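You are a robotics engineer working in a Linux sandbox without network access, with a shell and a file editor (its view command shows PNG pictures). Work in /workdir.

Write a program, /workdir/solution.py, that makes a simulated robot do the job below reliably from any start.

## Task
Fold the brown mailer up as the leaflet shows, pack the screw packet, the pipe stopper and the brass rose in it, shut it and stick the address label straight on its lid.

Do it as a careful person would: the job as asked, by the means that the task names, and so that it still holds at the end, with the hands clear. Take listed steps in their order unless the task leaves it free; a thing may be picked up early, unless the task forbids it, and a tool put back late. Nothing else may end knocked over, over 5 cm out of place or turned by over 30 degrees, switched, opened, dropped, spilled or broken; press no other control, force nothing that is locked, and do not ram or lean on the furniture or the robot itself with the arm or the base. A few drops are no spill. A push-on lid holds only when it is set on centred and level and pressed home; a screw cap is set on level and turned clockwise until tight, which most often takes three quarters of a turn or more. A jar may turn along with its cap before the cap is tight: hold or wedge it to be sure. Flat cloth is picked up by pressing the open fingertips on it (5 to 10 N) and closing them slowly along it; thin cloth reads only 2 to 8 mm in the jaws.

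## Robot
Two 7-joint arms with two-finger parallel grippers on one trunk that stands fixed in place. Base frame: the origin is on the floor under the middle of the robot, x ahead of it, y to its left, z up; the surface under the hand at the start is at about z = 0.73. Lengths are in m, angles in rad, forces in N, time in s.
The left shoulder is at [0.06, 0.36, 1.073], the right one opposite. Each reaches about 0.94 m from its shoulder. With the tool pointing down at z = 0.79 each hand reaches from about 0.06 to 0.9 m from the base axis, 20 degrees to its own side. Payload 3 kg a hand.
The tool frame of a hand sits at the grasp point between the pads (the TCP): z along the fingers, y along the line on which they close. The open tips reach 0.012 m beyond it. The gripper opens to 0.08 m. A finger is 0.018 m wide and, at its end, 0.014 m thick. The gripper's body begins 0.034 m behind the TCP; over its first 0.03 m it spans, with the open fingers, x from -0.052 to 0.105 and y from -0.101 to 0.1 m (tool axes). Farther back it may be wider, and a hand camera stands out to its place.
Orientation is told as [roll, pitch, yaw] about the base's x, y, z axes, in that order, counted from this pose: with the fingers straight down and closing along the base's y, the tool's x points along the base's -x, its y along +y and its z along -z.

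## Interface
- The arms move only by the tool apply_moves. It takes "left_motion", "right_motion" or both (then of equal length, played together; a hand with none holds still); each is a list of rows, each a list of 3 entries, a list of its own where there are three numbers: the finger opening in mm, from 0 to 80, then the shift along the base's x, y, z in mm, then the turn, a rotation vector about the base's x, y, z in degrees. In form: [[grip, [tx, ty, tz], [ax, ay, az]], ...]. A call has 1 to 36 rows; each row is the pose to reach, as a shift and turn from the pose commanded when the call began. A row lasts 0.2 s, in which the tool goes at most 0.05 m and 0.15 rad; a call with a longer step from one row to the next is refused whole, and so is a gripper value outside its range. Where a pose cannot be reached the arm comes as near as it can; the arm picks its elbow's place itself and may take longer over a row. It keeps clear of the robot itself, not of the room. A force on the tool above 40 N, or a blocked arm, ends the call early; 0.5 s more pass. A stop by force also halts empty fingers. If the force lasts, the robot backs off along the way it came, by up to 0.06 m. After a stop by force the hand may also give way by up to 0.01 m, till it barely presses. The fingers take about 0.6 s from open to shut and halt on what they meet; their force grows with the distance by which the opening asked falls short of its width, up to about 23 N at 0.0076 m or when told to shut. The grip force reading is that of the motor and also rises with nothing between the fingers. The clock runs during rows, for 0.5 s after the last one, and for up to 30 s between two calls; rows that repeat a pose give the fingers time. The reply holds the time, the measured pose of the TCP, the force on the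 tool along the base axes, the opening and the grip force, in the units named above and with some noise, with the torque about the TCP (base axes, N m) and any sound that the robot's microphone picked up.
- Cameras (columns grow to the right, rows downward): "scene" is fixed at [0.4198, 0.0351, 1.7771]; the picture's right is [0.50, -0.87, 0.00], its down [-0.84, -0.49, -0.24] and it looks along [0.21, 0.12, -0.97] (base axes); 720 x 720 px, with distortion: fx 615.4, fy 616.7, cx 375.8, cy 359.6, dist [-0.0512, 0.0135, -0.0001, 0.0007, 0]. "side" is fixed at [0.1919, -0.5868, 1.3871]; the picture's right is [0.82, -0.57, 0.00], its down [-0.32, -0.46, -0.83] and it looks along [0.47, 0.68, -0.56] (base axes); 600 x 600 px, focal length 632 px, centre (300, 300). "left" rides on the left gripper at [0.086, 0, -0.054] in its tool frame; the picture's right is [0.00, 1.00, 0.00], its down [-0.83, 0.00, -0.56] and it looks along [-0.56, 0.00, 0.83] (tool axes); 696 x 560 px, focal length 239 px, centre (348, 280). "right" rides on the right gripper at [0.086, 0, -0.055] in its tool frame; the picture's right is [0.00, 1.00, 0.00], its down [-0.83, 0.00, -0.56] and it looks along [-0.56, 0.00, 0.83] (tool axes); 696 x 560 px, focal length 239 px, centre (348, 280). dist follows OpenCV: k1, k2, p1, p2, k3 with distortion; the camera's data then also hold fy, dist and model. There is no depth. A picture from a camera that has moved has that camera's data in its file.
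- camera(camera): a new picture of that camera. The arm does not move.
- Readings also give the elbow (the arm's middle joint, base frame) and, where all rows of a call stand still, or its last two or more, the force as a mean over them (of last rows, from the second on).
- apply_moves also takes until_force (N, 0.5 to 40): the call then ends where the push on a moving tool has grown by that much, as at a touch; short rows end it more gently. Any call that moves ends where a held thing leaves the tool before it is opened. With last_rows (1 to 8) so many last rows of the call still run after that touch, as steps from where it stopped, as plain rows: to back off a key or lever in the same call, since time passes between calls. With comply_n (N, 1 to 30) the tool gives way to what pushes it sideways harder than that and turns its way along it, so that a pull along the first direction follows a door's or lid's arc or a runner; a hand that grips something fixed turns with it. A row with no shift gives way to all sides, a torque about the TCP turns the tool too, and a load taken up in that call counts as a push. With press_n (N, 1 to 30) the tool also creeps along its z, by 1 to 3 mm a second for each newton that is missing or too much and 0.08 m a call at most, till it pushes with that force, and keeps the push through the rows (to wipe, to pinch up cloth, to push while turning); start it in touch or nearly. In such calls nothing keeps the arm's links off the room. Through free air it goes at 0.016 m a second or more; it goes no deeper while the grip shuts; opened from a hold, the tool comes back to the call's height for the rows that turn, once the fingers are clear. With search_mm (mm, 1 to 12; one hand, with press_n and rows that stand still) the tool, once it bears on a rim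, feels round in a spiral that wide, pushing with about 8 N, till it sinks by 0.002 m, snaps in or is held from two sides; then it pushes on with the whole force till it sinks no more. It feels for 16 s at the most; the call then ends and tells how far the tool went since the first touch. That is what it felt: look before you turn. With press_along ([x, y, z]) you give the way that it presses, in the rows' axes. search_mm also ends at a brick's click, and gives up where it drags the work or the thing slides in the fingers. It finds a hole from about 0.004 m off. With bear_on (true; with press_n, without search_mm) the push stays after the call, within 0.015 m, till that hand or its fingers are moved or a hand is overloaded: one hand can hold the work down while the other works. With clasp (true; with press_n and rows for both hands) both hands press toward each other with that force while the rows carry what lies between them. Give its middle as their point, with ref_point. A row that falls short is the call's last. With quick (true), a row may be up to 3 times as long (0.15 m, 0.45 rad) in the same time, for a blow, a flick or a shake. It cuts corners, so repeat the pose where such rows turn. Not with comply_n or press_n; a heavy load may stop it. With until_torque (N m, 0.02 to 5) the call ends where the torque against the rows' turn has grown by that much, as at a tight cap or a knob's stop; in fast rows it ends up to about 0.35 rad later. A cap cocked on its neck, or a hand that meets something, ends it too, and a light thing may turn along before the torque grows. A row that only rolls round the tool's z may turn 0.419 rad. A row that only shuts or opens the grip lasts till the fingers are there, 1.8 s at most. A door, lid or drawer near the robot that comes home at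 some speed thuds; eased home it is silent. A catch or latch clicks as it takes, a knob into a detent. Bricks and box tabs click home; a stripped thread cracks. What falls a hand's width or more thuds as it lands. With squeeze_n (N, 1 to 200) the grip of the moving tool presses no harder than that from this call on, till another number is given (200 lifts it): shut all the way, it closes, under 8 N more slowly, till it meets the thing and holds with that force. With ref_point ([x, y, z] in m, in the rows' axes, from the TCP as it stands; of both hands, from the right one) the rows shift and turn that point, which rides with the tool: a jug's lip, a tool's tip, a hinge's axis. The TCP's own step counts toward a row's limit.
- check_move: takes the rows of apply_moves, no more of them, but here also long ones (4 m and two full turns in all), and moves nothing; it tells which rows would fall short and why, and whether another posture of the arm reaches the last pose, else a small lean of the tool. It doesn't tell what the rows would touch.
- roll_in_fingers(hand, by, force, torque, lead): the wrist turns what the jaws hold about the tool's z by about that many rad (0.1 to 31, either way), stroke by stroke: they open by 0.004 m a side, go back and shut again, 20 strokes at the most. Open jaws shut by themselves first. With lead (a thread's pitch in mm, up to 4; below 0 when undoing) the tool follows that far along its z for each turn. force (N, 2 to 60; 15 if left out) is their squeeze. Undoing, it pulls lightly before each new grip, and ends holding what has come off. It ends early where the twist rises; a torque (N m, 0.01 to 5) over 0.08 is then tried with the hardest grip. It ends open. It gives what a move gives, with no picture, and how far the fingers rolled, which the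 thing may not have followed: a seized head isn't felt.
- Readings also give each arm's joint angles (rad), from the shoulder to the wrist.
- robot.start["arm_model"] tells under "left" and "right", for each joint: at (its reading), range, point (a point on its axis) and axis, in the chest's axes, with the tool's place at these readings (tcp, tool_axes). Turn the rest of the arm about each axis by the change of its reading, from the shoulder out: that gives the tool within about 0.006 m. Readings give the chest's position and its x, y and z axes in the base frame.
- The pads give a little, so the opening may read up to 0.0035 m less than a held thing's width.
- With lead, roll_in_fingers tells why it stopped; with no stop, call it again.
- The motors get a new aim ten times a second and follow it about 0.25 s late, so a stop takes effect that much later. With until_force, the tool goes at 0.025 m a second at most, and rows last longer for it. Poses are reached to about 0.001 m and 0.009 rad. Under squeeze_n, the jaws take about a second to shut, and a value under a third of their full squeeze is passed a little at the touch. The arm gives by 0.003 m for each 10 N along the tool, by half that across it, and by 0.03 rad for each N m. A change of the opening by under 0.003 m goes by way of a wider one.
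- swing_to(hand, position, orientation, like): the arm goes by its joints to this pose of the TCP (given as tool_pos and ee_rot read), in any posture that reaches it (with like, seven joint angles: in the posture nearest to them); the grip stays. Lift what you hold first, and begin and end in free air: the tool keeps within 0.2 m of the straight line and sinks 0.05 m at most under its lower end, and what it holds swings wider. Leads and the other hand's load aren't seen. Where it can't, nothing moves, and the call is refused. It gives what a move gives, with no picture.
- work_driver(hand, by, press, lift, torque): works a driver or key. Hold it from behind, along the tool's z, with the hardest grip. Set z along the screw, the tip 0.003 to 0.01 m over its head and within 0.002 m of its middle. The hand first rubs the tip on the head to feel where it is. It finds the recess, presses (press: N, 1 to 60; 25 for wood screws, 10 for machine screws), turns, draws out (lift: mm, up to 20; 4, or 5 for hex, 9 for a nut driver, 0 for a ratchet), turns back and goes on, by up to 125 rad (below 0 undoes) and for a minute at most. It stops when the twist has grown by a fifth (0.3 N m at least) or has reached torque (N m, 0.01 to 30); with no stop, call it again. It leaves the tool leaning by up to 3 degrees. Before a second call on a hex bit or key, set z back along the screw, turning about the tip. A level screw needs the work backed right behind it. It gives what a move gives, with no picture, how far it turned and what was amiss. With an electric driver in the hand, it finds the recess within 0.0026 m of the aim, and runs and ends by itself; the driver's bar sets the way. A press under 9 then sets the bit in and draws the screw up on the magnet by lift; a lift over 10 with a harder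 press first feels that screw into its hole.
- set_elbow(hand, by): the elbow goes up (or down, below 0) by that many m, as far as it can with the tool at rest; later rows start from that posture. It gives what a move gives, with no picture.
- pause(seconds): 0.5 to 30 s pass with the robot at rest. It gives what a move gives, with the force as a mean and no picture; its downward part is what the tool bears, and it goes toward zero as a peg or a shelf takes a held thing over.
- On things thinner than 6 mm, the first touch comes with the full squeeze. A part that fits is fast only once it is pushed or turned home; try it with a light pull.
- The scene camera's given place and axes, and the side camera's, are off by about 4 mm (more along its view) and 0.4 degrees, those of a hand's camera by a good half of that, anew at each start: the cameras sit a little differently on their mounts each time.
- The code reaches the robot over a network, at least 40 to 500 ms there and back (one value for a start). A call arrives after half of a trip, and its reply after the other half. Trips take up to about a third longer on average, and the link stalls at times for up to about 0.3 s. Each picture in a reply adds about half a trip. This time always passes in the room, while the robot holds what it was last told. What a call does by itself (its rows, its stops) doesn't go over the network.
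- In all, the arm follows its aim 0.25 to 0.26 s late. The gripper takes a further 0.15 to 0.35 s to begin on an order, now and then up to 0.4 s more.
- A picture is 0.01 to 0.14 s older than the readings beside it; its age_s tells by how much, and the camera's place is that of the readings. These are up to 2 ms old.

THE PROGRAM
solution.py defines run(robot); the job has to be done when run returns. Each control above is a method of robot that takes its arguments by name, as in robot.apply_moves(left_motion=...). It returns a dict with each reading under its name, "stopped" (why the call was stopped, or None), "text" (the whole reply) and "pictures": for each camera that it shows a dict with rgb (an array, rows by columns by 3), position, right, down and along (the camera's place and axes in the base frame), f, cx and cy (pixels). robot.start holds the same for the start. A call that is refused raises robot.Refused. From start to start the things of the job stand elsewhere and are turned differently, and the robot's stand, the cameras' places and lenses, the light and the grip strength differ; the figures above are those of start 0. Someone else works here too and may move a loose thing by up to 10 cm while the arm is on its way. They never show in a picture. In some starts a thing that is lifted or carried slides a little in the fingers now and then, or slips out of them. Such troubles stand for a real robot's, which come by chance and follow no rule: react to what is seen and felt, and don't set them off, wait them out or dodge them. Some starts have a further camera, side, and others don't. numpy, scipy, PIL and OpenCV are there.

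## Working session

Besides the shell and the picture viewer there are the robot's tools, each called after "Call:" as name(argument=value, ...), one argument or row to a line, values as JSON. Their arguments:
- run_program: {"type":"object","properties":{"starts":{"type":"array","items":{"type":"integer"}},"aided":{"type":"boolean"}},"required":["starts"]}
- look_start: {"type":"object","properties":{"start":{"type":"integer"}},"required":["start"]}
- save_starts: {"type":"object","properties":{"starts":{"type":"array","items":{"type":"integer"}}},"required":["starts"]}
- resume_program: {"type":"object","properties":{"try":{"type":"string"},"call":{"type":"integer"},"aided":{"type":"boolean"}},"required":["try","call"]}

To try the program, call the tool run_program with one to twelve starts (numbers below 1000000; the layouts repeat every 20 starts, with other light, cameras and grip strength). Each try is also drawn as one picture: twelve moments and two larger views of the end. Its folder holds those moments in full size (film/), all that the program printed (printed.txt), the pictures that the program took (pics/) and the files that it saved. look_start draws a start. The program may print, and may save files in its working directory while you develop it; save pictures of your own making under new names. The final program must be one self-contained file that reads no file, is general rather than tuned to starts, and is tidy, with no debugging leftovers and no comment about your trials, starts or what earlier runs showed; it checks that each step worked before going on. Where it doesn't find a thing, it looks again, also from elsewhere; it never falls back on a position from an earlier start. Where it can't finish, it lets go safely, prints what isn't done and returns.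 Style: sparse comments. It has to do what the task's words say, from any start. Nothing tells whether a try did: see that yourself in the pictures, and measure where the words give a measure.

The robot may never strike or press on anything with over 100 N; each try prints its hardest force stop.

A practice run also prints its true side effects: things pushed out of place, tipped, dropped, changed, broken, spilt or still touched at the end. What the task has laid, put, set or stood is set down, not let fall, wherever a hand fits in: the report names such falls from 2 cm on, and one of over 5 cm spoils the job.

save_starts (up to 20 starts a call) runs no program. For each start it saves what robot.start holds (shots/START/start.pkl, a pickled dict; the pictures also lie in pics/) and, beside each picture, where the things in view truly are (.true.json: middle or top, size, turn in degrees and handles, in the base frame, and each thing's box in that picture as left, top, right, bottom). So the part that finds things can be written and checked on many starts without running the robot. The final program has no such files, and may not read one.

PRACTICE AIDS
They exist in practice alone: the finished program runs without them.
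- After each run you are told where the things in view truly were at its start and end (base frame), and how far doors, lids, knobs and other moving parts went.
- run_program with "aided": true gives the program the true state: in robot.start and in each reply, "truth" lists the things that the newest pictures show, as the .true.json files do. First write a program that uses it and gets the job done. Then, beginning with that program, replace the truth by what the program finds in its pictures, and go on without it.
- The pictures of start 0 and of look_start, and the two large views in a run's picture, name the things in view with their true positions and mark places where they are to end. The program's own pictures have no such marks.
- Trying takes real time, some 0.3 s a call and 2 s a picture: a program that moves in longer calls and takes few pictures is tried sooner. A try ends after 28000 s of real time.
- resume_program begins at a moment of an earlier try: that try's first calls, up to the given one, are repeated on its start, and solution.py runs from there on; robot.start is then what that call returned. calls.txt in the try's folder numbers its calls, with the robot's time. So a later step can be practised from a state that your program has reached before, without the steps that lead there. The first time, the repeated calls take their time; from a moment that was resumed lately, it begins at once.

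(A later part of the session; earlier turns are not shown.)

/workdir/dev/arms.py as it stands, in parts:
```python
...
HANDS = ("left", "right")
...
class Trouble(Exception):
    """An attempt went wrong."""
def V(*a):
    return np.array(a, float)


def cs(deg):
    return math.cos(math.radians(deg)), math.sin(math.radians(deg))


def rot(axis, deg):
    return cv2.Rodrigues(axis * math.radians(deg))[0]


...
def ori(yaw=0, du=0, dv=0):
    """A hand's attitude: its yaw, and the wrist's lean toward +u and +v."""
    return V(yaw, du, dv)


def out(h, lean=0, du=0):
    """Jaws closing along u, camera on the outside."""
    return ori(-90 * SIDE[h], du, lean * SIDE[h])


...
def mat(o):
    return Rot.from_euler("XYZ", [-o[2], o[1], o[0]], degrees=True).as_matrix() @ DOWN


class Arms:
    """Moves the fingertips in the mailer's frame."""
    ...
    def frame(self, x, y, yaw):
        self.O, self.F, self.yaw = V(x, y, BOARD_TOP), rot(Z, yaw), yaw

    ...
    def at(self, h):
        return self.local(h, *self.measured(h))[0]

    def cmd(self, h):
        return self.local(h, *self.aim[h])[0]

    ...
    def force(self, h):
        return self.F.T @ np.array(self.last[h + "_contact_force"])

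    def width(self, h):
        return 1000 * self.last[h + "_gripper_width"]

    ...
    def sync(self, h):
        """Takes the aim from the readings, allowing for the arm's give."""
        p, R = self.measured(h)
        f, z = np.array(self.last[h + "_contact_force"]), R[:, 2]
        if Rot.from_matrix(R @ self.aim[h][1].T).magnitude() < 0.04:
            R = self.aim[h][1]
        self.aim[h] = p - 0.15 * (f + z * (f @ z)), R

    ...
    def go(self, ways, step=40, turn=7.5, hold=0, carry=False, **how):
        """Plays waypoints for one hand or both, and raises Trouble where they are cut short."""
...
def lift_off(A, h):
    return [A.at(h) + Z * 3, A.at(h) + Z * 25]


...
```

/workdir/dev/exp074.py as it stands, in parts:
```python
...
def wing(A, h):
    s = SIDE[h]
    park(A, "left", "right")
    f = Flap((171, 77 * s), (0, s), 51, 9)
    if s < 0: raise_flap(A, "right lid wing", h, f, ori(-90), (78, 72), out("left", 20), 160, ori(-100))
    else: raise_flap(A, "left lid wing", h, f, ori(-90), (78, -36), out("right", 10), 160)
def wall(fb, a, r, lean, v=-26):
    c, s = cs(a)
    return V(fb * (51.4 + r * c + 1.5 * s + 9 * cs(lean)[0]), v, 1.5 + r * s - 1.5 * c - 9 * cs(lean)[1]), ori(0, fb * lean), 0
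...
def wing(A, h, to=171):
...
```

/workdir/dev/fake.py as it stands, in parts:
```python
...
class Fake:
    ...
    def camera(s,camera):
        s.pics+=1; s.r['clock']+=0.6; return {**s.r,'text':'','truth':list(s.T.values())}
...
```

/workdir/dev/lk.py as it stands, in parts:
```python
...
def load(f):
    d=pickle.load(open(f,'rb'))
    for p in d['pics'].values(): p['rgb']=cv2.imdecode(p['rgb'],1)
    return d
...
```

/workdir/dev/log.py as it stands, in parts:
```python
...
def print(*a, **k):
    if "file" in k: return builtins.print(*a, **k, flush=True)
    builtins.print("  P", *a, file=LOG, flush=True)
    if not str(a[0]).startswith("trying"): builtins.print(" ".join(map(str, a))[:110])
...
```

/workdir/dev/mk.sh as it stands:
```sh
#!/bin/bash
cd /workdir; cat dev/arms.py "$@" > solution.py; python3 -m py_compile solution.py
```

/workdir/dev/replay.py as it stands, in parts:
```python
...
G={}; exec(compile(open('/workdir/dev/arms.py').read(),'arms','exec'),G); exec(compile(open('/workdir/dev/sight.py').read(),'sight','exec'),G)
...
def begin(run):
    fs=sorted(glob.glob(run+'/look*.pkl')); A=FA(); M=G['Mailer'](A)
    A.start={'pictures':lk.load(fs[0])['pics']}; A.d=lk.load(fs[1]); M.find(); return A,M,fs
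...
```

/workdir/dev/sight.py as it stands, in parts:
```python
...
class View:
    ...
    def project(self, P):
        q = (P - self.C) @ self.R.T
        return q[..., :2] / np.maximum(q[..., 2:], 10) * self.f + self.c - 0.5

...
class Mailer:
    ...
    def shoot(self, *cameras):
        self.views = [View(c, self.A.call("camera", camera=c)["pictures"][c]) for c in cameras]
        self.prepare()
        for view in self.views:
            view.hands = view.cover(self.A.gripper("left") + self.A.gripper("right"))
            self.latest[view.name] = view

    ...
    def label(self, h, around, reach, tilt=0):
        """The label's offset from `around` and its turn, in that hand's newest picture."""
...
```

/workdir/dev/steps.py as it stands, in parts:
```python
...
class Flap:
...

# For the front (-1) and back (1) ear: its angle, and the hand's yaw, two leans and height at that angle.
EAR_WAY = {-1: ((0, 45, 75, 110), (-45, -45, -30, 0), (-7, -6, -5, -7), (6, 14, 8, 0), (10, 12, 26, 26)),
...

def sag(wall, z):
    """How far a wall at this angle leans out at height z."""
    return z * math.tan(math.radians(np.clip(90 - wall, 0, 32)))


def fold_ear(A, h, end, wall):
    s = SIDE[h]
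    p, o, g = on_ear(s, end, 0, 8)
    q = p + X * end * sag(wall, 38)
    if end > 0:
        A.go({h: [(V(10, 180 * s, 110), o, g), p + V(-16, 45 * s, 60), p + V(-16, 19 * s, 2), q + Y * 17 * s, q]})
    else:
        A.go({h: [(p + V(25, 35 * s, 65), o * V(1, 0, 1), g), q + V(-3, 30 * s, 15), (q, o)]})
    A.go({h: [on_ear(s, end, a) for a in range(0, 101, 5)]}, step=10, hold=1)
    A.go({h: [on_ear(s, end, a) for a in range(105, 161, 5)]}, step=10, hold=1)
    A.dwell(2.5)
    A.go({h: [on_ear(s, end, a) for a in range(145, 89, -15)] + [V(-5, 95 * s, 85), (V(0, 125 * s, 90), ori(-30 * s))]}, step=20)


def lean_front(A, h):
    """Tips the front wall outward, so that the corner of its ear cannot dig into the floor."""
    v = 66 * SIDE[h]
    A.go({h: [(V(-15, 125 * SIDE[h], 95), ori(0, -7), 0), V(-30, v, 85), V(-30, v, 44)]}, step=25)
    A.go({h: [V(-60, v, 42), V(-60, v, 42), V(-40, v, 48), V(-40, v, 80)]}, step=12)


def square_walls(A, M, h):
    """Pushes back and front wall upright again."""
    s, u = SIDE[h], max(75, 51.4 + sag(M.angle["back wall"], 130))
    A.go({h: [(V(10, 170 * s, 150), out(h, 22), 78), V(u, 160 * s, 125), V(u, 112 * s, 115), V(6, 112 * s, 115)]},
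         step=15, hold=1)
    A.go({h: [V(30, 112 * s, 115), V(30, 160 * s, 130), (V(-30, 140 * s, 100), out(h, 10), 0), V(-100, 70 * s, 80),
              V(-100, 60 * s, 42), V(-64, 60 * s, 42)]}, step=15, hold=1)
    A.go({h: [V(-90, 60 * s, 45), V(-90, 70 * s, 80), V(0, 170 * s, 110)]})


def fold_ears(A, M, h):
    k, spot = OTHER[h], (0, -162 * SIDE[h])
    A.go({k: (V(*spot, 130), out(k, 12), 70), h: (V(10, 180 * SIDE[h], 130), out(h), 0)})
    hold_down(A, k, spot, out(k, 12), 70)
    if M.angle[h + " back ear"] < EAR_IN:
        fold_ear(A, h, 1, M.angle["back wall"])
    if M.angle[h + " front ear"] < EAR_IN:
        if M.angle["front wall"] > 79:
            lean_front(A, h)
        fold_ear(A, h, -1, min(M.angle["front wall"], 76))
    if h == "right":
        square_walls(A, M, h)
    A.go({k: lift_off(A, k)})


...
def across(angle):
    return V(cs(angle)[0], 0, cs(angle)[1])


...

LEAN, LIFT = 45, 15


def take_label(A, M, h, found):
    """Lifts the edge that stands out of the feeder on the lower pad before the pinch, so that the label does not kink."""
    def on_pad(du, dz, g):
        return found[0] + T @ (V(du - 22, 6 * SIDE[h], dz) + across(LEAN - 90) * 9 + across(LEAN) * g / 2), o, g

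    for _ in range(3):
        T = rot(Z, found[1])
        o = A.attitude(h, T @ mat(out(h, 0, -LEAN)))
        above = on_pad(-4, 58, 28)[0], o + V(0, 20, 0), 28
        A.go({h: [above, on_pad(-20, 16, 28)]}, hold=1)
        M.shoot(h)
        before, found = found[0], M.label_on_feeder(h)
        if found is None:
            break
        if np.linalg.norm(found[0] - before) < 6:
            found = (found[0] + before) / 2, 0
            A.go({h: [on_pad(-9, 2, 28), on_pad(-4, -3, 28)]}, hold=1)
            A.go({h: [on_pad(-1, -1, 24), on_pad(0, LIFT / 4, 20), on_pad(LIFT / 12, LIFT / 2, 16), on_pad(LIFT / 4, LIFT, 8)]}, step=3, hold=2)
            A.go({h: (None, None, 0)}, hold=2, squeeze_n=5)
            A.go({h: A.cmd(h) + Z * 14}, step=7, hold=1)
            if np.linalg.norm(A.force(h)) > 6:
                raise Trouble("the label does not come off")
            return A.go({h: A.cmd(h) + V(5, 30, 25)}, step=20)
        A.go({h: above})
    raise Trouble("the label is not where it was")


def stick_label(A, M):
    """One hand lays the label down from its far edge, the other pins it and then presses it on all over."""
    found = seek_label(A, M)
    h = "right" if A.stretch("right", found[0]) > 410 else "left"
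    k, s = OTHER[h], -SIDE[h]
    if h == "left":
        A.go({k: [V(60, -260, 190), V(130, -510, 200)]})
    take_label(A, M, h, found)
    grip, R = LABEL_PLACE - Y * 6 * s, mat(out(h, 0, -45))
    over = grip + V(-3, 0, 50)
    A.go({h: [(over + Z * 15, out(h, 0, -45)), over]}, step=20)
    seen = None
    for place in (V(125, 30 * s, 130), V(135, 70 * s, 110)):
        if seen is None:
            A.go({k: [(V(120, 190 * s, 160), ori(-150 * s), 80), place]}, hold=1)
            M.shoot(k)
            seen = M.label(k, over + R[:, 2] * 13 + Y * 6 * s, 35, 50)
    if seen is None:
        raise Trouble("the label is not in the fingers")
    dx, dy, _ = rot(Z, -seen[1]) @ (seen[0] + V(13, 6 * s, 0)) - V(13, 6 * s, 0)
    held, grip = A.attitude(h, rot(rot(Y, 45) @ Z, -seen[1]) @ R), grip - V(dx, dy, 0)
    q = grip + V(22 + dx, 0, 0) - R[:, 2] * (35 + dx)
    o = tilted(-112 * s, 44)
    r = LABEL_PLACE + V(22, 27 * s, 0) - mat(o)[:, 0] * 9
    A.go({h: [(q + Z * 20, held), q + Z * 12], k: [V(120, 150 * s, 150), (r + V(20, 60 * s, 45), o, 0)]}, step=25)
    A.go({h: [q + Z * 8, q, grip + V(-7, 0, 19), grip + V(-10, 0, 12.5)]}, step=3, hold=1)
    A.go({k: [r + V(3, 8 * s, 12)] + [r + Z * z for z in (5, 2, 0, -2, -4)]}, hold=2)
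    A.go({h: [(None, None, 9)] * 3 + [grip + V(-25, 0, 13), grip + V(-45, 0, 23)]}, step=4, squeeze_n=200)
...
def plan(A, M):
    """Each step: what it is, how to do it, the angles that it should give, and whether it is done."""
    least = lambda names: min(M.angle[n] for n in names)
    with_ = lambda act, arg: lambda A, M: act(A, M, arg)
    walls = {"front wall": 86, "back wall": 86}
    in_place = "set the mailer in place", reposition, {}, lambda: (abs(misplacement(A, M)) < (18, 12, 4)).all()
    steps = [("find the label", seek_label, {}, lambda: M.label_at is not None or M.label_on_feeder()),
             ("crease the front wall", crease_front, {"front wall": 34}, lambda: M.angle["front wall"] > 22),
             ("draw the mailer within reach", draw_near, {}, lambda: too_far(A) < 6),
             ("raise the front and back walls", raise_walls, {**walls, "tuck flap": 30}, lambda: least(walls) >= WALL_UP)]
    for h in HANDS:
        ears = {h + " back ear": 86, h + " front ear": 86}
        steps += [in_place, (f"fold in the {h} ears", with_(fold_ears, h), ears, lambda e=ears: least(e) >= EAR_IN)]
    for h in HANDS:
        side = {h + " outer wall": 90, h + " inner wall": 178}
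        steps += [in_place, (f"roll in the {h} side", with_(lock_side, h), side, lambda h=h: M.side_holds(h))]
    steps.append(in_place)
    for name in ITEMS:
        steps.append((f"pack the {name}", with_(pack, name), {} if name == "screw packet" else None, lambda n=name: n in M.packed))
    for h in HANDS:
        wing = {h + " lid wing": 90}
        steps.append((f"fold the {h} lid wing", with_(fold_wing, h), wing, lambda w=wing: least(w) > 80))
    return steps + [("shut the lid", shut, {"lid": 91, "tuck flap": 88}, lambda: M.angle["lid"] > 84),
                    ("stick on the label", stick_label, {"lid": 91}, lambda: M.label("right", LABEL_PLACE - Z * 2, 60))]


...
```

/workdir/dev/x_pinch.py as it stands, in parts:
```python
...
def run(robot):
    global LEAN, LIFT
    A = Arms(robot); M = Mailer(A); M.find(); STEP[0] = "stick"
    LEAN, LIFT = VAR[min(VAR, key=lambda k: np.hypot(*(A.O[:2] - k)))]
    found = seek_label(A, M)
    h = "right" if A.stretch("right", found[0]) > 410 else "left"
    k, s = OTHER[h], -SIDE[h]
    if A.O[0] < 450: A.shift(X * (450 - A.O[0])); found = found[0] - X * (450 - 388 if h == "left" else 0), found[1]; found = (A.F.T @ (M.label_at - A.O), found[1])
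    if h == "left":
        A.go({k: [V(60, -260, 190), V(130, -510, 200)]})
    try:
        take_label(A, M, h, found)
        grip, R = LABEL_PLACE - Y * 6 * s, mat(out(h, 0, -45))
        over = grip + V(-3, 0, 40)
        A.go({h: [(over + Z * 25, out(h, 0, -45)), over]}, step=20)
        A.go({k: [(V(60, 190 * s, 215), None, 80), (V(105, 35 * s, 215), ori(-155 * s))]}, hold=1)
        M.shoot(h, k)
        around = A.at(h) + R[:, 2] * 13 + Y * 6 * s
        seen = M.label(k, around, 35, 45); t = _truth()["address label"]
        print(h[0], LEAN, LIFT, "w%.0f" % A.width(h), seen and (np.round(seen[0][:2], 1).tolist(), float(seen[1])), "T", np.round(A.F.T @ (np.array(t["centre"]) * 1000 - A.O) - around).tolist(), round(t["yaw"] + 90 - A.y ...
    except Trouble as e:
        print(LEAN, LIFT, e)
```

```bash
cd /workdir; python3 - <<'E'
s=open('dev/steps.py').read()
s=s.replace('''LEAN, LIFT = 45, 15


''','')
s=s.replace('''across(LEAN - 90) * 9 + across(LEAN) * g / 2''','''across(-45) * 9 + across(45) * g / 2''').replace("mat(out(h, 0, -LEAN))","mat(out(h, 0, -45))")
s=s.replace("on_pad(0, LIFT / 4, 20), on_pad(LIFT / 12, LIFT / 2, 16), on_pad(LIFT / 4, LIFT, 8)]","on_pad(0, 2, 20), on_pad(0.7, 4, 16), on_pad(2, 8, 8)]")
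a=s.index("    over = grip + V(-3, 0, 50)"); b=s.index("    dx, dy, _ = rot(Z, -seen[1])")
s=s[:a]+'''    over = grip + V(-3, 0, 40)
    A.go({h: [(over + Z * 25, out(h, 0, -45)), over], k: (V(60, 190 * s, 215), None, 80)}, step=20)
    seen = None
    for place, yaw in ((V(105, 35 * s, 215), -155), (V(125, 70 * s, 205), -140)):
        if seen is None:
            A.go({k: (place, ori(yaw * s))}, hold=1)
            M.shoot(k)
            seen = M.label(k, A.at(h) + R[:, 2] * 13 + Y * 6 * s, 35, 45)
    # Opening the jaws now might drop the label, so an unseen one is laid as it was gripped.
    seen = seen or (np.zeros(3), 0)
'''+s[b:]
s=s.replace('LABEL_PLACE - Z * 2, 60))]','LABEL_PLACE - Z * 2, 30))]')
# ears
a=s.index("def lean_front"); b=s.index("def square_walls"); s=s[:a]+s[b:]
s=s.replace('''        if M.angle["front wall"] > 79:
            lean_front(A, h)
        fold_ear(A, h, -1, min(M.angle["front wall"], 76))''','''        fold_ear(A, h, -1, min(M.angle["front wall"], 80))''')
a=s.index("# For the front (-1) and back (1) ear"); b=s.index("def sag(")
s=s[:a]+'''# For the front (-1) and back (1) ear: its angle, and then the hand's yaw, two leans, height and distance from the crease.
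# The finger rises as the ear comes in, so that the ear's corner does not catch on the floor.
EAR_WAY = {-1: ((0, 45, 70, 100, 120), (-45, -45, -32, -9, 0), (-7, -6, -5, -6, -7), (6, 14, 16, 12, 0), (10, 12, 20, 31, 28),
                (39, 40, 39, 34, 36)),
           1: ((0, 40, 80, 120), (-90, -70, -35, 0), (0, -6, -9, -13), (26, 26, 18, 3), (13, 14, 25, 28), (46, 40, 37, 37))}


def on_ear(s, end, angle, gap=0):
    """A finger low on the ear's outside; at the back it is one of the open jaws, to stay under the wing."""
    c, n = cs(angle)
    along, inward = V(-end * n, s * c, 0), V(-end * c, -s * n, 0)
    yaw, du, dv, z, r = (np.interp(angle, EAR_WAY[end][0], k) for k in EAR_WAY[end][1:])
    o = ori(yaw * s, du, dv * s)
    x, y = mat(o).T[:2]
    g, half = (80 if angle < 8 else 66 if angle < 22 else 52, 7) if end > 0 else (0, 14)
    corner = 9 * x * math.tanh(5 * x @ inward) + half * y * math.tanh(5 * y @ inward)
    off = 1.5 + gap + 9 * abs(x @ inward) + half * abs(y @ inward)
    p = V(end * 53, 85 * s, z) + (r - corner @ along) * along - off * inward
    return p - y * s * (g / 2 + 7) * (end > 0), o, g


'''+s[b:]
s=s.replace('''range(0, 101, 5)]}, step=10, hold=1)
''','''range(0, 101, 5)]}, step=10, hold=1)
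    if np.linalg.norm(A.force(h)) > 14:
        raise Trouble("the ear has caught")
''')
open('dev/steps.py','w').write(s)
E
cat > dev/x_tab.py <<'E'

def run(robot):
    A = Arms(robot); A.frame(441.3, -41.8, -1.2); h, k, s = "left", "right", 1
    for x in HANDS: A.sync(x)
    A.grip[h] = 7.5; A.grip[k] = 50
    def tell(tag, cams=("left",)):
        T = {}
        for c in cams: T.update({t["name"][13:]: t for t in robot.camera(camera=c).get("truth", []) if t["name"].startswith("brown")})
        a = [T.get("left " + n, {}).get("now") for n in ("outer wall", "wall top", "inner wall", "front ear", "back ear")]
        o, t, i = a[0], a[0] + a[1], sum(a[:3])
        tip = V(88.2, 1.5) + 59 * V(*cs(o)) + 6.8 * V(*cs(t)) + 61 * V(*cs(i))
        print(tag, np.round(A.at(h), 1).tolist(), np.round(A.force(h)).tolist(), "w%.1f" % A.width(h), "c", A.clicks, a, np.round(tip, 1).tolist(), T.get("front wall", {}).get("now"), T.get("back wall", {}).get("now"))
    def press(to):
        for _ in range(4):
            if A.force(h)[2] < to - 5:
                A.go({h: A.cmd(h) - Z * min(5.5, (to - A.force(h)[2]) * 0.3)}, step=1.5, hold=2)
    tell("start"); press(28); tell("pressed", ("left", "right", "scene"))
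    A.go({h: (None, None, 14)}, hold=4); tell("open14")
    press(28); tell("pressed")
    A.go({h: (None, None, 0)}, hold=4); tell("shut")
    press(36); tell("hard")
    for dv in (-3, 6, -3):
        A.go({h: A.cmd(h) + Y * dv}, step=1.5, hold=2); tell("dv%d" % dv)
E
bash dev/mk.sh dev/sight.py dev/steps.py dev/x_tab.py
```

```text
(no output)
```

Call:
resume_program(
  try="082_start68",
  call=145,
  aided=true,
)

```text
start 68: the program crashed; ended at 411 s after 11 calls; force stops 2, the hardest at 42 N; side effects: parcel right inner is still touched; parcel left side is still touched; parcel left inner is still touched; parcel left roll is still touched; picture: runs/084_start68/film.png
truly, at the start (base frame, m): brown mailer middle [0.438, -0.04, 0.743], turned -90.0 degrees; screw packet middle [0.523, 0.224, 0.75], turned -109.0 degrees; brown mailer inside top [0.442, -0.04, 0.745], turned -90.0 degrees; pipe stopper middle [0.415, 0.3, 0.75], turned -7.0 degrees; brass rose middle [0.649, 0.3, 0.75], turned -109.0 degrees; address label middle [0.493, -0.34, 0.817], turned -90.0 degrees; brown mailer right wall top middle [0.438, -0.191, 0.743], turned to -0.0 degrees (shut 90.0, open 0.0); brown mailer right inner wall middle [0.438, -0.223, 0.743], turned to -0.0 degrees (shut 90.0, open 0.0); brown mailer right outer wall middle [0.438, -0.158, 0.743], turned to 0.0 degrees (shut 90.0, open 0.0); label feeder middle [0.554, -0.34, 0.779], turned -90.0 degrees; brown mailer right back ear middle [0.518, -0.147, 0.743], turned to 0.0 degrees (shut 90.0, open 0.0); brown mailer left inner wall middle [0.438, 0.143, 0.743], turned to -0.0 degrees (shut 90.0, open 0.0); brown mailer right front ear middle [0.358, -0.147, 0.743],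 turned to -0.0 degrees (shut 90.0, open 0.0); brown mailer right lid wing middle [0.599, -0.138, 0.743], turned to 0.0 degrees (shut 90.0, open 0.0); brown mailer left wall top middle [0.438, 0.111, 0.743], turned to -0.0 degrees (shut 90.0, open 0.0); brown mailer left back ear middle [0.518, 0.068, 0.743], turned to 0.0 degrees (shut 90.0, open 0.0)
truly, at the end (base frame, m): brown mailer middle [0.446, -0.04, 0.743], turned -91.0 degrees; screw packet middle [0.523, 0.224, 0.75], turned -109.0 degrees; brown mailer inside top [0.45, -0.04, 0.745], turned -91.0 degrees; pipe stopper middle [0.415, 0.3, 0.75], turned -7.0 degrees; brass rose middle [0.649, 0.3, 0.75], turned -109.0 degrees; address label middle [0.493, -0.34, 0.817], turned -90.0 degrees; brown mailer left outer wall middle [0.448, 0.049, 0.773], turned to 89.9 degrees (shut 90.0, open 0.0); brown mailer left inner wall middle [0.448, 0.039, 0.777], turned to 106.3 degrees (shut 90.0, open 0.0); brown mailer right inner wall middle [0.443, -0.222, 0.743], turned to 0.1 degrees (shut 90.0, open 0.0); brown mailer left front ear middle [0.418, 0.046, 0.772], turned to 89.5 degrees (shut 90.0, open 0.0); brown mailer right wall top middle [0.443, -0.191, 0.743], turned to -0.1 degrees (shut 90.0, open 0.0); brown mailer left wall top middle [0.448, 0.045, 0.804], turned to 66.6 degrees (shut 90.0, open 0.0); brown mailer left back ear middle [0.48, 0.045, 0.774], turned to 89.5 degrees (shut 90.0, open 0.0); brown mailer right outer wall middle [0.444, -0.158, 0.743], turned to -0.0 degrees (shut 90.0, open 0.0); brown mailer right front ear middle [0.414, -0.124, 0.772], turned to 88.9 degrees (shut 90.0, open 0.0); brown mailer front wall middle [0.394, -0.039, 0.773], turned to 87.8 degrees (shut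 90.0, open 0.0)
truly, parts that move: brown mailer right wall top turns from 90 (shut) to 0 (open) degrees: -0 at the start, -1 to 0.1 on the way, -0.1 at the end; brown mailer right inner wall turns from 90 (shut) to 0 (open) degrees: -0 at the start, -0 to 1.1 on the way, 0.1 at the end; brown mailer right outer wall turns from 90 (shut) to 0 (open) degrees: 0 at the start, -0.8 to 3.2 on the way, -0 at the end; brown mailer right back ear turns from 90 (shut) to 0 (open) degrees: 0 at the start, -23.5 to 149.2 on the way, 84.2 at the end; brown mailer left inner wall turns from 90 (shut) to 0 (open) degrees: -0 at the start, -0.9 to 127.3 on the way, 106.3 at the end; brown mailer right front ear turns from 90 (shut) to 0 (open) degrees: -0 at the start, -27.2 to 157.3 on the way, 88.9 at the end; brown mailer right lid wing turns from 90 (shut) to 0 (open) degrees: 0 at the start, 0 to 13.5 on the way, 1.4 at the end; brown mailer left wall top turns from 90 (shut) to 0 (open) degrees: -0 at the start, -0.9 to 67.5 on the way, 66.6 at the end
start [-4.3, 86.5, 23.1] [-1.0, 0.0, 3.0] w9.1 c 0 [90.4, 60.6, 119.0, 90.0, 90.0] [81.8, 2.8] None None
pressed [-3.5, 86.1, 17.9] [-2.0, 7.0, 26.0] w9.3 c 0 [90.2, 67.5, 112.4, 89.7, 89.7] [81.8, 2.1] None None
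open14 [-3.7, 86.1, 18.7] [-0.0, -1.0, 1.0] w14.4 c 0 [89.9, 63.0, 112.5, 89.5, 89.5] [77.4, 2.8] None None
Traceback (most recent call last):
  File "solution.py", line 1289, in run
    press(28); tell("pressed")
    ~~~~~^^^^
  File "solution.py", line 1286, in press
    A.go({h: A.cmd(h) - Z * min(5.5, (to - A.force(h)[2]) * 0.3)}, step=1.5, hold=2)
    ~~~~^^^^^^^^^^^^^^^^^^^^^^^^^^^^^^^^^^^^^^^^^^^^^^^^^^^^^^^^^^^^^^^^^^^^^^^^^^^^
  File "solution.py", line 194, in go
    raise Trouble(stop or "a pose was out of reach")
<run_path>.Trouble: stopped in row 6 (left hand): the force on the tool passed its limit at 42 N (the readings are from after the stop); the commanded pose is now the measured one
```

```bash
cd /workdir; python3 - <<'E'
s=open('dev/x_tab.py').read()
a=s.index('    tell("start")')
s=s[:a]+'''    press(28); tell("pressed")
    A.go({h: [A.at(h)] + [(None, None, 14)] * 3}); tell("open14")
    A.go({h: V(*A.cmd(h)[:2], 17)}, step=0.7, hold=2); tell("palm")
    A.go({h: (None, None, 7.5)}, hold=4); tell("closed")
    press(28); tell("pressed")
    A.go({h: [A.at(h) + Z] + [(None, None, 36)] * 4 + [V(-15, 85 * s, 80)]}, step=25); tell("left")
'''
open('dev/x_tab.py','w').write(s)
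E
bash dev/mk.sh dev/sight.py dev/steps.py dev/x_tab.py
```

```text
(no output)
```

Call:
resume_program(
  try="082_start68",
  call=145,
  aided=true,
)

```text
start 68: the program ran to its end; ended at 417 s after 15 calls; force stops 1, the hardest at 41 N; side effects: parcel right inner is still touched; picture: runs/085_start68/film.png
truly, at the start (base frame, m): brown mailer middle [0.438, -0.04, 0.743], turned -90.0 degrees; screw packet middle [0.523, 0.224, 0.75], turned -109.0 degrees; brown mailer inside top [0.442, -0.04, 0.745], turned -90.0 degrees; pipe stopper middle [0.415, 0.3, 0.75], turned -7.0 degrees; brass rose middle [0.649, 0.3, 0.75], turned -109.0 degrees; address label middle [0.493, -0.34, 0.817], turned -90.0 degrees; brown mailer right wall top middle [0.438, -0.191, 0.743], turned to -0.0 degrees (shut 90.0, open 0.0); brown mailer right inner wall middle [0.438, -0.223, 0.743], turned to -0.0 degrees (shut 90.0, open 0.0); brown mailer right outer wall middle [0.438, -0.158, 0.743], turned to 0.0 degrees (shut 90.0, open 0.0); label feeder middle [0.554, -0.34, 0.779], turned -90.0 degrees; brown mailer right back ear middle [0.518, -0.147, 0.743], turned to 0.0 degrees (shut 90.0, open 0.0); brown mailer left inner wall middle [0.438, 0.143, 0.743], turned to -0.0 degrees (shut 90.0, open 0.0); brown mailer right front ear middle [0.358, -0.147, 0.743], turned to -0.0 degrees (shut 90.0, open 0.0); brown mailer right lid wing middle [0.599, -0.138, 0.743], turned to 0.0 degrees (shut 90.0, open 0.0); brown mailer left wall top middle [0.438, 0.111, 0.743], turned to -0.0 degrees (shut 90.0, open 0.0); brown mailer left back ear middle [0.518, 0.068, 0.743], turned to 0.0 degrees (shut 90.0, open 0.0)
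truly, at the end (base frame, m): brown mailer middle [0.445, -0.04, 0.744], turned -90.0 degrees; screw packet middle [0.523, 0.224, 0.75], turned -109.0 degrees; brown mailer inside top [0.449, -0.04, 0.745], turned -90.0 degrees; pipe stopper middle [0.415, 0.3, 0.75], turned -7.0 degrees; brass rose middle [0.649, 0.3, 0.75], turned -109.0 degrees; address label middle [0.493, -0.34, 0.817], turned -90.0 degrees; brown mailer right inner wall middle [0.443, -0.222, 0.743], turned to 0.2 degrees (shut 90.0, open 0.0); brown mailer right wall top middle [0.443, -0.19, 0.743], turned to 0.0 degrees (shut 90.0, open 0.0); brown mailer left inner wall middle [0.445, 0.058, 0.806], turned to 73.1 degrees (shut 90.0, open 0.0); brown mailer right outer wall middle [0.444, -0.158, 0.744], turned to -0.2 degrees (shut 90.0, open 0.0); brown mailer left wall top middle [0.446, 0.085, 0.793], turned to 35.8 degrees (shut 90.0, open 0.0); brown mailer left front ear middle [0.415, 0.047, 0.772], turned to 87.8 degrees (shut 90.0, open 0.0); brown mailer left outer wall middle [0.445, 0.067, 0.767], turned to 51.9 degrees (shut 90.0, open 0.0); brown mailer left back ear middle [0.478, 0.048, 0.774], turned to 83.3 degrees (shut 90.0, open 0.0); brown mailer left lid wing middle [0.508, 0.059, 0.852], turned to 0.1 degrees (shut 90.0, open 0.0); brown mailer right front ear middle [0.414, -0.125, 0.773], turned to 88.8 degrees (shut 90.0, open 0.0)
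truly, parts that move: brown mailer right wall top turns from 90 (shut) to 0 (open) degrees: -0 at the start, -0.4 to -0 on the way, 0 at the end; brown mailer right inner wall turns from 90 (shut) to 0 (open) degrees: -0 at the start, -0 to 0.6 on the way, 0.2 at the end; brown mailer right outer wall turns from 90 (shut) to 0 (open) degrees: 0 at the start, -0.7 to 0 on the way, -0.2 at the end; brown mailer right back ear turns from 90 (shut) to 0 (open) degrees: 0 at the start, 0 to 84.2 on the way, 84.1 at the end; brown mailer left inner wall turns from 90 (shut) to 0 (open) degrees: -0 at the start, -0 to 119.6 on the way, 73.1 at the end; brown mailer right front ear turns from 90 (shut) to 0 (open) degrees: -0 at the start, -0 to 88.9 on the way, 88.8 at the end; brown mailer right lid wing turns from 90 (shut) to 0 (open) degrees: 0 at the start, 0 to 0 on the way, 0 at the end; brown mailer left wall top turns from 90 (shut) to 0 (open) degrees: -0 at the start, -0 to 65.3 on the way, 35.8 at the end
pressed [-3.7, 86.2, 18.2] [-2.0, 4.0, 26.0] w9.2 c 0 [90.2, 65.3, 114.6, 89.7, None] [81.9, 2.3] 87.8 None
open14 [-3.0, 87.0, 19.3] [-0.0, -2.0, -1.0] w14.2 c 0 [90.0, 55.8, 117.5, 89.5, None] [75.5, 3.7] 87.7 None
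palm [-2.7, 86.3, 19.3] [-1.0, 1.0, 4.0] w14.3 c 0 [90.4, 56.0, 116.7, 89.9, None] [74.8, 3.7] 87.7 None
closed [-2.5, 86.9, 19.1] [0.0, 2.0, 5.0] w8.9 c 0 [90.4, 59.9, 119.6, 89.9, None] [81.8, 2.9] 87.7 None
pressed [-2.4, 86.5, 18.8] [-3.0, 7.0, 23.0] w9.0 c 0 [90.4, 61.1, 118.5, 90.0, None] [81.8, 2.7] 87.7 None
left [-14.2, 86.8, 79.3] [0.0, 1.0, -0.0] w36.2 c 0 [51.9, 35.8, 73.1, 87.8, None] [67.3, 74.8] None None
```

```bash
cd /workdir; export OMP_NUM_THREADS=1; cat > dev/t_slot.py <<'E'
import sys; sys.path.insert(0,'/workdir/dev')
from replay import *
V=G['V']; ims=[]
for run in ('083_start90','083_start83','083_start95'):
    A,M,fs=begin('runs/'+run); d=A.d=lk.load(fs[1]); M.shoot('left','right')
    for v in M.views:
        s=1 if v.name=='left' else -1
        u,w=np.meshgrid(np.arange(-60,60,.125),s*np.arange(70,100,.125))
        P=np.dstack([u,w,np.full(u.shape,3)])@A.F.T+A.O
        q=np.float32(v.project(P)); im=cv2.remap(d['pics'][v.name]['rgb'][:,:,::-1].copy(),q,None,cv2.INTER_CUBIC)
        for x in (80,85,90): cv2.line(im,(0,(x-70)*8),(60,(x-70)*8),(0,0,255),1)
        ims.append(im)
cv2.imwrite('dev/a.png',np.vstack([np.hstack(ims[i:i+2]) for i in (0,2,4)]))
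E
python3 dev/t_slot.py
python3 - <<'E'
s=open('dev/x_tab.py').read()
a=s.index('    press(28); tell("pressed")')
s=s[:a]+'''    A.go({h: [A.at(h)] + [(None, None, 13)] * 3}); tell("open13")
    for _ in range(5):
        if A.force(h)[2] < 16: A.go({h: A.cmd(h) - Z * min(3, (19 - A.force(h)[2]) * 0.3)}, step=1, hold=2)
    tell("palm")
    A.go({h: (None, None, 10)}, hold=4); tell("10")
    A.go({h: (None, None, 7)}, hold=4); tell("closed")
    press(28); tell("pressed")
    A.go({h: [A.at(h) + Z] + [(None, None, 36)] * 4 + [V(-15, 85 * s, 80)]}, step=25); tell("left")
'''
open('dev/x_tab.py','w').write(s)
E
bash dev/mk.sh dev/sight.py dev/steps.py dev/x_tab.py
```

```text
(no output)
```

View /workdir/dev/a.png

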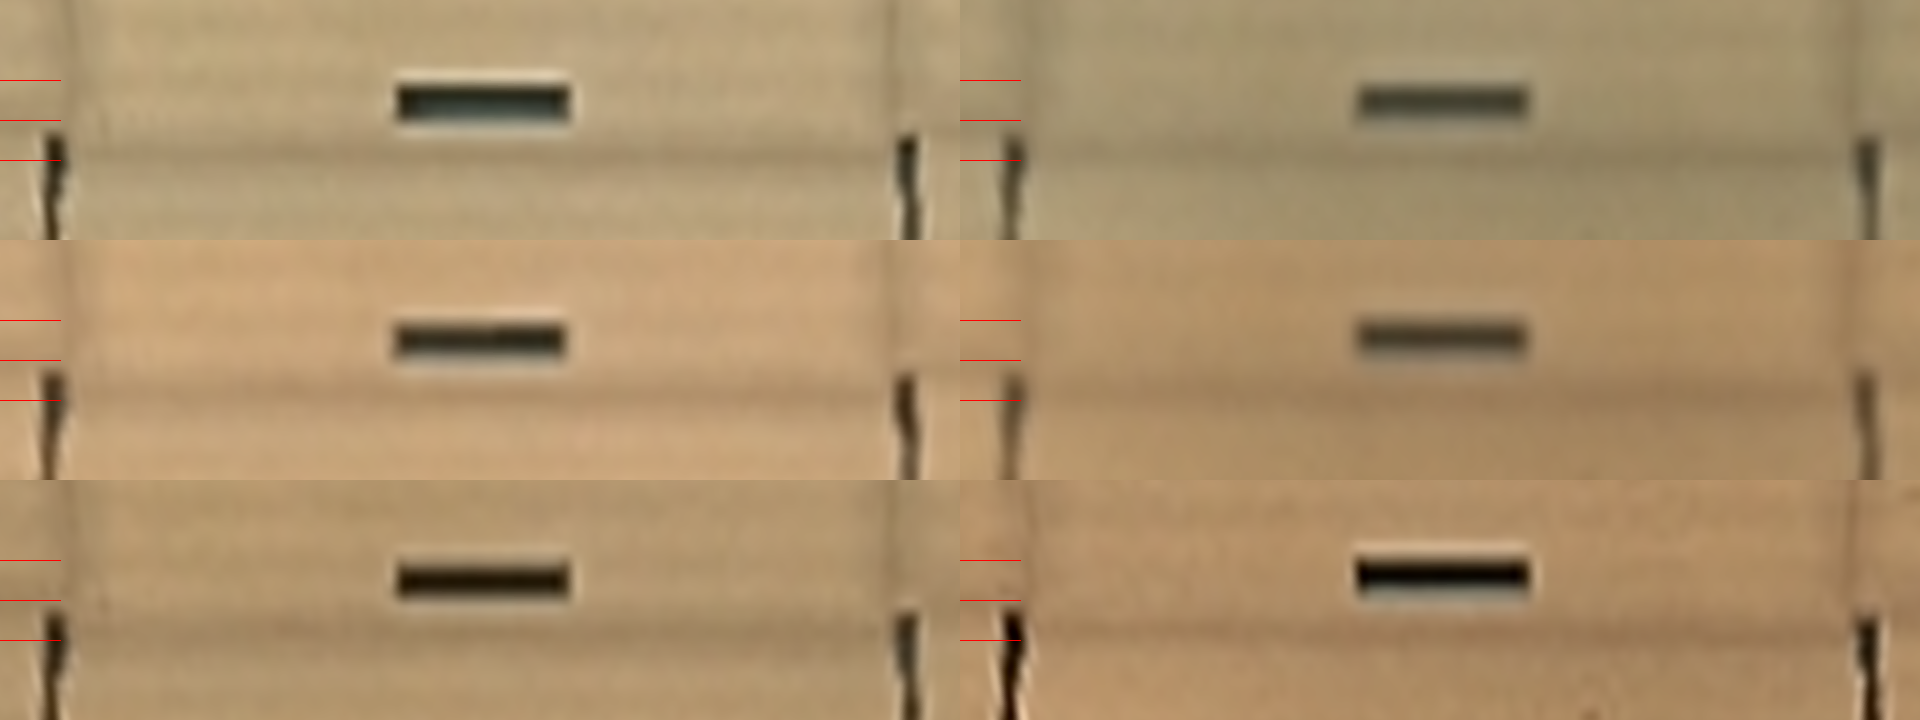

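Call:
resume_program(
  try="082_start68",
  call=145,
  aided=true,
)

```text
start 68: the program ran to its end; ended at 418 s after 16 calls; force stops 1, the hardest at 41 N; side effects: parcel right inner is still touched; picture: runs/086_start68/film.png
truly, at the start (base frame, m): brown mailer middle [0.438, -0.04, 0.743], turned -90.0 degrees; screw packet middle [0.523, 0.224, 0.75], turned -109.0 degrees; brown mailer inside top [0.442, -0.04, 0.745], turned -90.0 degrees; pipe stopper middle [0.415, 0.3, 0.75], turned -7.0 degrees; brass rose middle [0.649, 0.3, 0.75], turned -109.0 degrees; address label middle [0.493, -0.34, 0.817], turned -90.0 degrees; brown mailer right wall top middle [0.438, -0.191, 0.743], turned to -0.0 degrees (shut 90.0, open 0.0); brown mailer right inner wall middle [0.438, -0.223, 0.743], turned to -0.0 degrees (shut 90.0, open 0.0); brown mailer right outer wall middle [0.438, -0.158, 0.743], turned to 0.0 degrees (shut 90.0, open 0.0); label feeder middle [0.554, -0.34, 0.779], turned -90.0 degrees; brown mailer right back ear middle [0.518, -0.147, 0.743], turned to 0.0 degrees (shut 90.0, open 0.0); brown mailer left inner wall middle [0.438, 0.143, 0.743], turned to -0.0 degrees (shut 90.0, open 0.0); brown mailer right front ear middle [0.358, -0.147, 0.743], turned to -0.0 degrees (shut 90.0, open 0.0); brown mailer right lid wing middle [0.599, -0.138, 0.743], turned to 0.0 degrees (shut 90.0, open 0.0); brown mailer left wall top middle [0.438, 0.111, 0.743], turned to -0.0 degrees (shut 90.0, open 0.0); brown mailer left back ear middle [0.518, 0.068, 0.743], turned to 0.0 degrees (shut 90.0, open 0.0)
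truly, at the end (base frame, m): brown mailer middle [0.445, -0.04, 0.744], turned -91.0 degrees; screw packet middle [0.523, 0.224, 0.75], turned -109.0 degrees; brown mailer inside top [0.449, -0.04, 0.745], turned -91.0 degrees; pipe stopper middle [0.415, 0.3, 0.75], turned -7.0 degrees; brass rose middle [0.649, 0.3, 0.75], turned -109.0 degrees; address label middle [0.493, -0.34, 0.817], turned -90.0 degrees; brown mailer right inner wall middle [0.443, -0.223, 0.743], turned to 0.2 degrees (shut 90.0, open 0.0); brown mailer right wall top middle [0.443, -0.191, 0.743], turned to -0.0 degrees (shut 90.0, open 0.0); brown mailer left inner wall middle [0.446, 0.056, 0.804], turned to 73.1 degrees (shut 90.0, open 0.0); brown mailer right outer wall middle [0.444, -0.158, 0.744], turned to -0.2 degrees (shut 90.0, open 0.0); brown mailer left wall top middle [0.446, 0.084, 0.793], turned to 40.7 degrees (shut 90.0, open 0.0); brown mailer left front ear middle [0.416, 0.046, 0.772], turned to 87.8 degrees (shut 90.0, open 0.0); brown mailer left outer wall middle [0.446, 0.066, 0.767], turned to 51.9 degrees (shut 90.0, open 0.0); brown mailer left back ear middle [0.478, 0.047, 0.774], turned to 83.3 degrees (shut 90.0, open 0.0); brown mailer left lid wing middle [0.509, 0.058, 0.852], turned to 0.1 degrees (shut 90.0, open 0.0); brown mailer right front ear middle [0.414, -0.125, 0.773], turned to 88.9 degrees (shut 90.0, open 0.0)
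truly, parts that move: brown mailer right wall top turns from 90 (shut) to 0 (open) degrees: -0 at the start, -0.4 to 0.2 on the way, -0 at the end; brown mailer right inner wall turns from 90 (shut) to 0 (open) degrees: -0 at the start, -0 to 0.6 on the way, 0.2 at the end; brown mailer right outer wall turns from 90 (shut) to 0 (open) degrees: 0 at the start, -0.4 to 0 on the way, -0.2 at the end; brown mailer right back ear turns from 90 (shut) to 0 (open) degrees: 0 at the start, 0 to 84.2 on the way, 84.2 at the end; brown mailer left inner wall turns from 90 (shut) to 0 (open) degrees: -0 at the start, -0 to 121.9 on the way, 73.1 at the end; brown mailer right front ear turns from 90 (shut) to 0 (open) degrees: -0 at the start, -0 to 88.9 on the way, 88.9 at the end; brown mailer right lid wing turns from 90 (shut) to 0 (open) degrees: 0 at the start, 0 to 0 on the way, 0 at the end; brown mailer left wall top turns from 90 (shut) to 0 (open) degrees: -0 at the start, -0 to 71.8 on the way, 40.7 at the end
open13 [-3.9, 86.3, 23.6] [0.0, -2.0, -1.0] w13.3 c 0 [90.4, 53.4, 121.9, 90.0, None] [77.7, 3.7] 87.8 None
palm [-2.7, 85.3, 17.6] [0.0, 3.0, 19.0] w12.9 c 0 [90.4, 69.8, 106.9, 90.2, None] [78.3, 1.9] 87.7 None
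10 [-2.7, 85.6, 17.5] [-0.0, 3.0, 20.0] w11.4 c 0 [90.2, 69.8, 106.9, 89.7, None] [78.3, 1.9] 87.7 None
closed [-2.8, 86.4, 17.9] [-1.0, 5.0, 21.0] w9.2 c 0 [90.3, 70.8, 109.3, 89.8, None] [81.9, 1.7] 87.7 None
pressed [-2.8, 86.4, 17.8] [0.0, 5.0, 26.0] w9.2 c 0 [90.2, 71.8, 108.4, 89.7, None] [82.0, 1.6] 87.7 None
left [-15.6, 85.3, 79.3] [0.0, -0.0, -1.0] w36.2 c 0 [51.9, 40.7, 73.1, 87.8, None] [65.2, 69.8] None None
```

```bash
cd /workdir; python3 - <<'E'
s=open('dev/x_tab.py').read()
s=s.replace('''T.get("front wall", {}).get("now"), T.get("back wall", {}).get("now"))''','''"walls", [wall(T, e) for e in ("front", "back")], "k", np.round(A.force(k)).tolist(), "yaw", yaw(T))''')
s=s.replace('''    def tell(''','''    def wall(T, e):
        for x in HANDS:
            t = T.get(f"{x} {e} ear")
            if t: return round(90 - math.degrees(math.atan(t["axis"][0] / t["axis"][2])) * (1 if e == "back" else -1), 1)
    yaw = lambda T: round(math.degrees(math.atan(T["left outer wall"]["axis"][1] / T["left outer wall"]["axis"][0])), 1)
    def tell(''')
a=s.index('    A.go({h: [A.at(h)] + [(None, None, 13)] * 3})')
s=s[:a]+'''    tell("start")
    A.go({k: lift_off(A, k) + [V(0, -180, 110)]})
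    t = -1
    A.go({k: [(V(10, 170 * t, 150), out(k, 22), 78), V(75, 160 * t, 125), V(75, 112 * t, 115), V(6, 112 * t, 115)]}, step=15, hold=1); tell("pull")
    A.go({h: (None, None, 12)}, hold=4); tell("loose")
    A.go({k: V(-4, 112 * t, 115)}, step=5, hold=2); tell("more")
    A.go({h: (None, None, 7.5)}, hold=4); tell("clamp")
    press(15); tell("p15")
    press(28); tell("p28")
    A.go({k: V(30, 112 * t, 115)}, step=15, hold=2); tell("k off")
'''
open('dev/x_tab.py','w').write(s)
E
bash dev/mk.sh dev/sight.py dev/steps.py dev/x_tab.py
```

```text
(no output)
```

Call:
resume_program(
  try="082_start68",
  call=145,
  aided=true,
)

```text
start 68: the program ran to its end; ended at 418 s after 17 calls; force stops 1, the hardest at 41 N; side effects: parcel left side is still touched; parcel left inner is still touched; picture: runs/087_start68/film.png
truly, at the start (base frame, m): brown mailer middle [0.438, -0.04, 0.743], turned -90.0 degrees; screw packet middle [0.523, 0.224, 0.75], turned -109.0 degrees; brown mailer inside top [0.442, -0.04, 0.745], turned -90.0 degrees; pipe stopper middle [0.415, 0.3, 0.75], turned -7.0 degrees; brass rose middle [0.649, 0.3, 0.75], turned -109.0 degrees; address label middle [0.493, -0.34, 0.817], turned -90.0 degrees; brown mailer right wall top middle [0.438, -0.191, 0.743], turned to -0.0 degrees (shut 90.0, open 0.0); brown mailer right inner wall middle [0.438, -0.223, 0.743], turned to -0.0 degrees (shut 90.0, open 0.0); brown mailer right outer wall middle [0.438, -0.158, 0.743], turned to 0.0 degrees (shut 90.0, open 0.0); label feeder middle [0.554, -0.34, 0.779], turned -90.0 degrees; brown mailer right back ear middle [0.518, -0.147, 0.743], turned to 0.0 degrees (shut 90.0, open 0.0); brown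 mailer left inner wall middle [0.438, 0.143, 0.743], turned to -0.0 degrees (shut 90.0, open 0.0); brown mailer right front ear middle [0.358, -0.147, 0.743], turned to -0.0 degrees (shut 90.0, open 0.0); brown mailer right lid wing middle [0.599, -0.138, 0.743], turned to 0.0 degrees (shut 90.0, open 0.0); brown mailer left wall top middle [0.438, 0.111, 0.743], turned to -0.0 degrees (shut 90.0, open 0.0); brown mailer left back ear middle [0.518, 0.068, 0.743], turned to 0.0 degrees (shut 90.0, open 0.0)
truly, at the end (base frame, m): brown mailer middle [0.436, -0.042, 0.744], turned -98.0 degrees; screw packet middle [0.523, 0.224, 0.75], turned -109.0 degrees; brown mailer inside top [0.44, -0.042, 0.745], turned -98.0 degrees; pipe stopper middle [0.415, 0.3, 0.75], turned -7.0 degrees; brass rose middle [0.649, 0.3, 0.75], turned -109.0 degrees; brown mailer left inner wall middle [0.447, 0.04, 0.777], turned to 117.5 degrees (shut 90.0, open 0.0); brown mailer left outer wall middle [0.448, 0.046, 0.773], turned to 90.3 degrees (shut 90.0, open 0.0); brown mailer right lid wing middle [0.482, -0.147, 0.853], turned to 1.3 degrees (shut 90.0, open 0.0); brown mailer left front ear middle [0.418, 0.046, 0.772], turned to 89.8 degrees (shut 90.0, open 0.0); brown mailer left wall top middle [0.448, 0.042, 0.804], turned to 62.2 degrees (shut 90.0, open 0.0); brown mailer left back ear middle [0.479, 0.038, 0.773], turned to 89.8 degrees (shut 90.0, open 0.0); brown mailer front wall middle [0.384, -0.035, 0.773], turned to 87.8 degrees (shut 90.0, open 0.0); brown mailer right back ear middle [0.456, -0.132, 0.774], turned to 84.1 degrees (shut 90.0, open 0.0); brown mailer left lid wing middle [0.508, 0.048, 0.852], turned to 0.1 degrees (shut 90.0, open 0.0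); brown mailer back wall middle [0.49, -0.049, 0.773], turned to 85.2 degrees (shut 90.0, open 0.0); brown mailer lid middle [0.495, -0.049, 0.852], turned to 1.2 degrees (shut 90.0, open 0.0)
truly, parts that move: brown mailer right wall top turns from 90 (shut) to 0 (open) degrees: -0 at the start, -0.4 to -0 on the way, -0.4 at the end; brown mailer right inner wall turns from 90 (shut) to 0 (open) degrees: -0 at the start, -0 to 0.6 on the way, 0.6 at the end; brown mailer right outer wall turns from 90 (shut) to 0 (open) degrees: 0 at the start, -0.2 to 0.1 on the way, 0.1 at the end; brown mailer right back ear turns from 90 (shut) to 0 (open) degrees: 0 at the start, 0 to 84.2 on the way, 84.1 at the end; brown mailer left inner wall turns from 90 (shut) to 0 (open) degrees: -0 at the start, -0 to 122.2 on the way, 117.5 at the end; brown mailer right front ear turns from 90 (shut) to 0 (open) degrees: -0 at the start, -0 to 88.9 on the way, 88.8 at the end; brown mailer right lid wing turns from 90 (shut) to 0 (open) degrees: 0 at the start, 0 to 12 on the way, 1.3 at the end; brown mailer left wall top turns from 90 (shut) to 0 (open) degrees: -0 at the start, -0 to 62.2 on the way, 62.2 at the end
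start [-4.3, 86.5, 23.1] [-1.0, 0.0, 3.0] w9.1 c 0 [90.4, 60.6, 119.0, 90.0, None] [81.8, 2.8] walls [87.7, 83.7] k [1.0, -0.0, 4.0] yaw -1.1
pull [-4.4, 86.5, 23.2] [-2.0, 1.0, 1.0] w9.6 c 0 [90.4, 60.6, 119.0, 90.0, None] [81.8, 2.8] walls [87.7, 84.2] k [2.0, -1.0, 0.0] yaw -4.0
loose [-4.3, 86.0, 22.7] [-2.0, -1.0, -1.0] w9.3 c 0 [90.5, 57.4, 122.0, 89.9, None] [81.8, 3.1] walls [87.1, 85.4] k [2.0, -0.0, 0.0] yaw -4.6
more [-3.6, 86.7, 22.9] [-0.0, 0.0, 0.0] w12.1 c 0 [90.4, 58.0, 120.1, 90.0, None] [80.4, 3.1] walls [87.1, 86.0] k [1.0, -1.0, 1.0] yaw -8.6
clamp [-4.0, 86.3, 23.0] [-3.0, -2.0, 0.0] w10.2 c 0 [90.4, 59.1, 120.4, 89.9, None] [81.8, 2.9] walls [86.6, 86.0] k [3.0, 1.0, 0.0] yaw -7.5
p15 [-3.2, 85.9, 21.7] [-3.0, 0.0, 11.0] w10.5 c 0 [90.4, 59.4, 120.1, 89.9, None] [81.8, 2.9] walls [87.7, 84.9] k [1.0, 1.0, 0.0] yaw -8.0
p28 [-3.1, 85.7, 21.3] [-2.0, 4.0, 27.0] w10.5 c 0 [90.4, 61.2, 118.4, 90.0, None] [81.8, 2.7] walls [87.7, 84.9] k [2.0, 0.0, -1.0] yaw -8.0
k off [-3.0, 85.4, 21.4] [-3.0, 3.0, 27.0] w10.5 c 0 [90.3, 62.2, 117.5, 89.8, None] [81.9, 2.6] walls [87.7, 85.4] k [1.0, 2.0, -1.0] yaw -7.5
```

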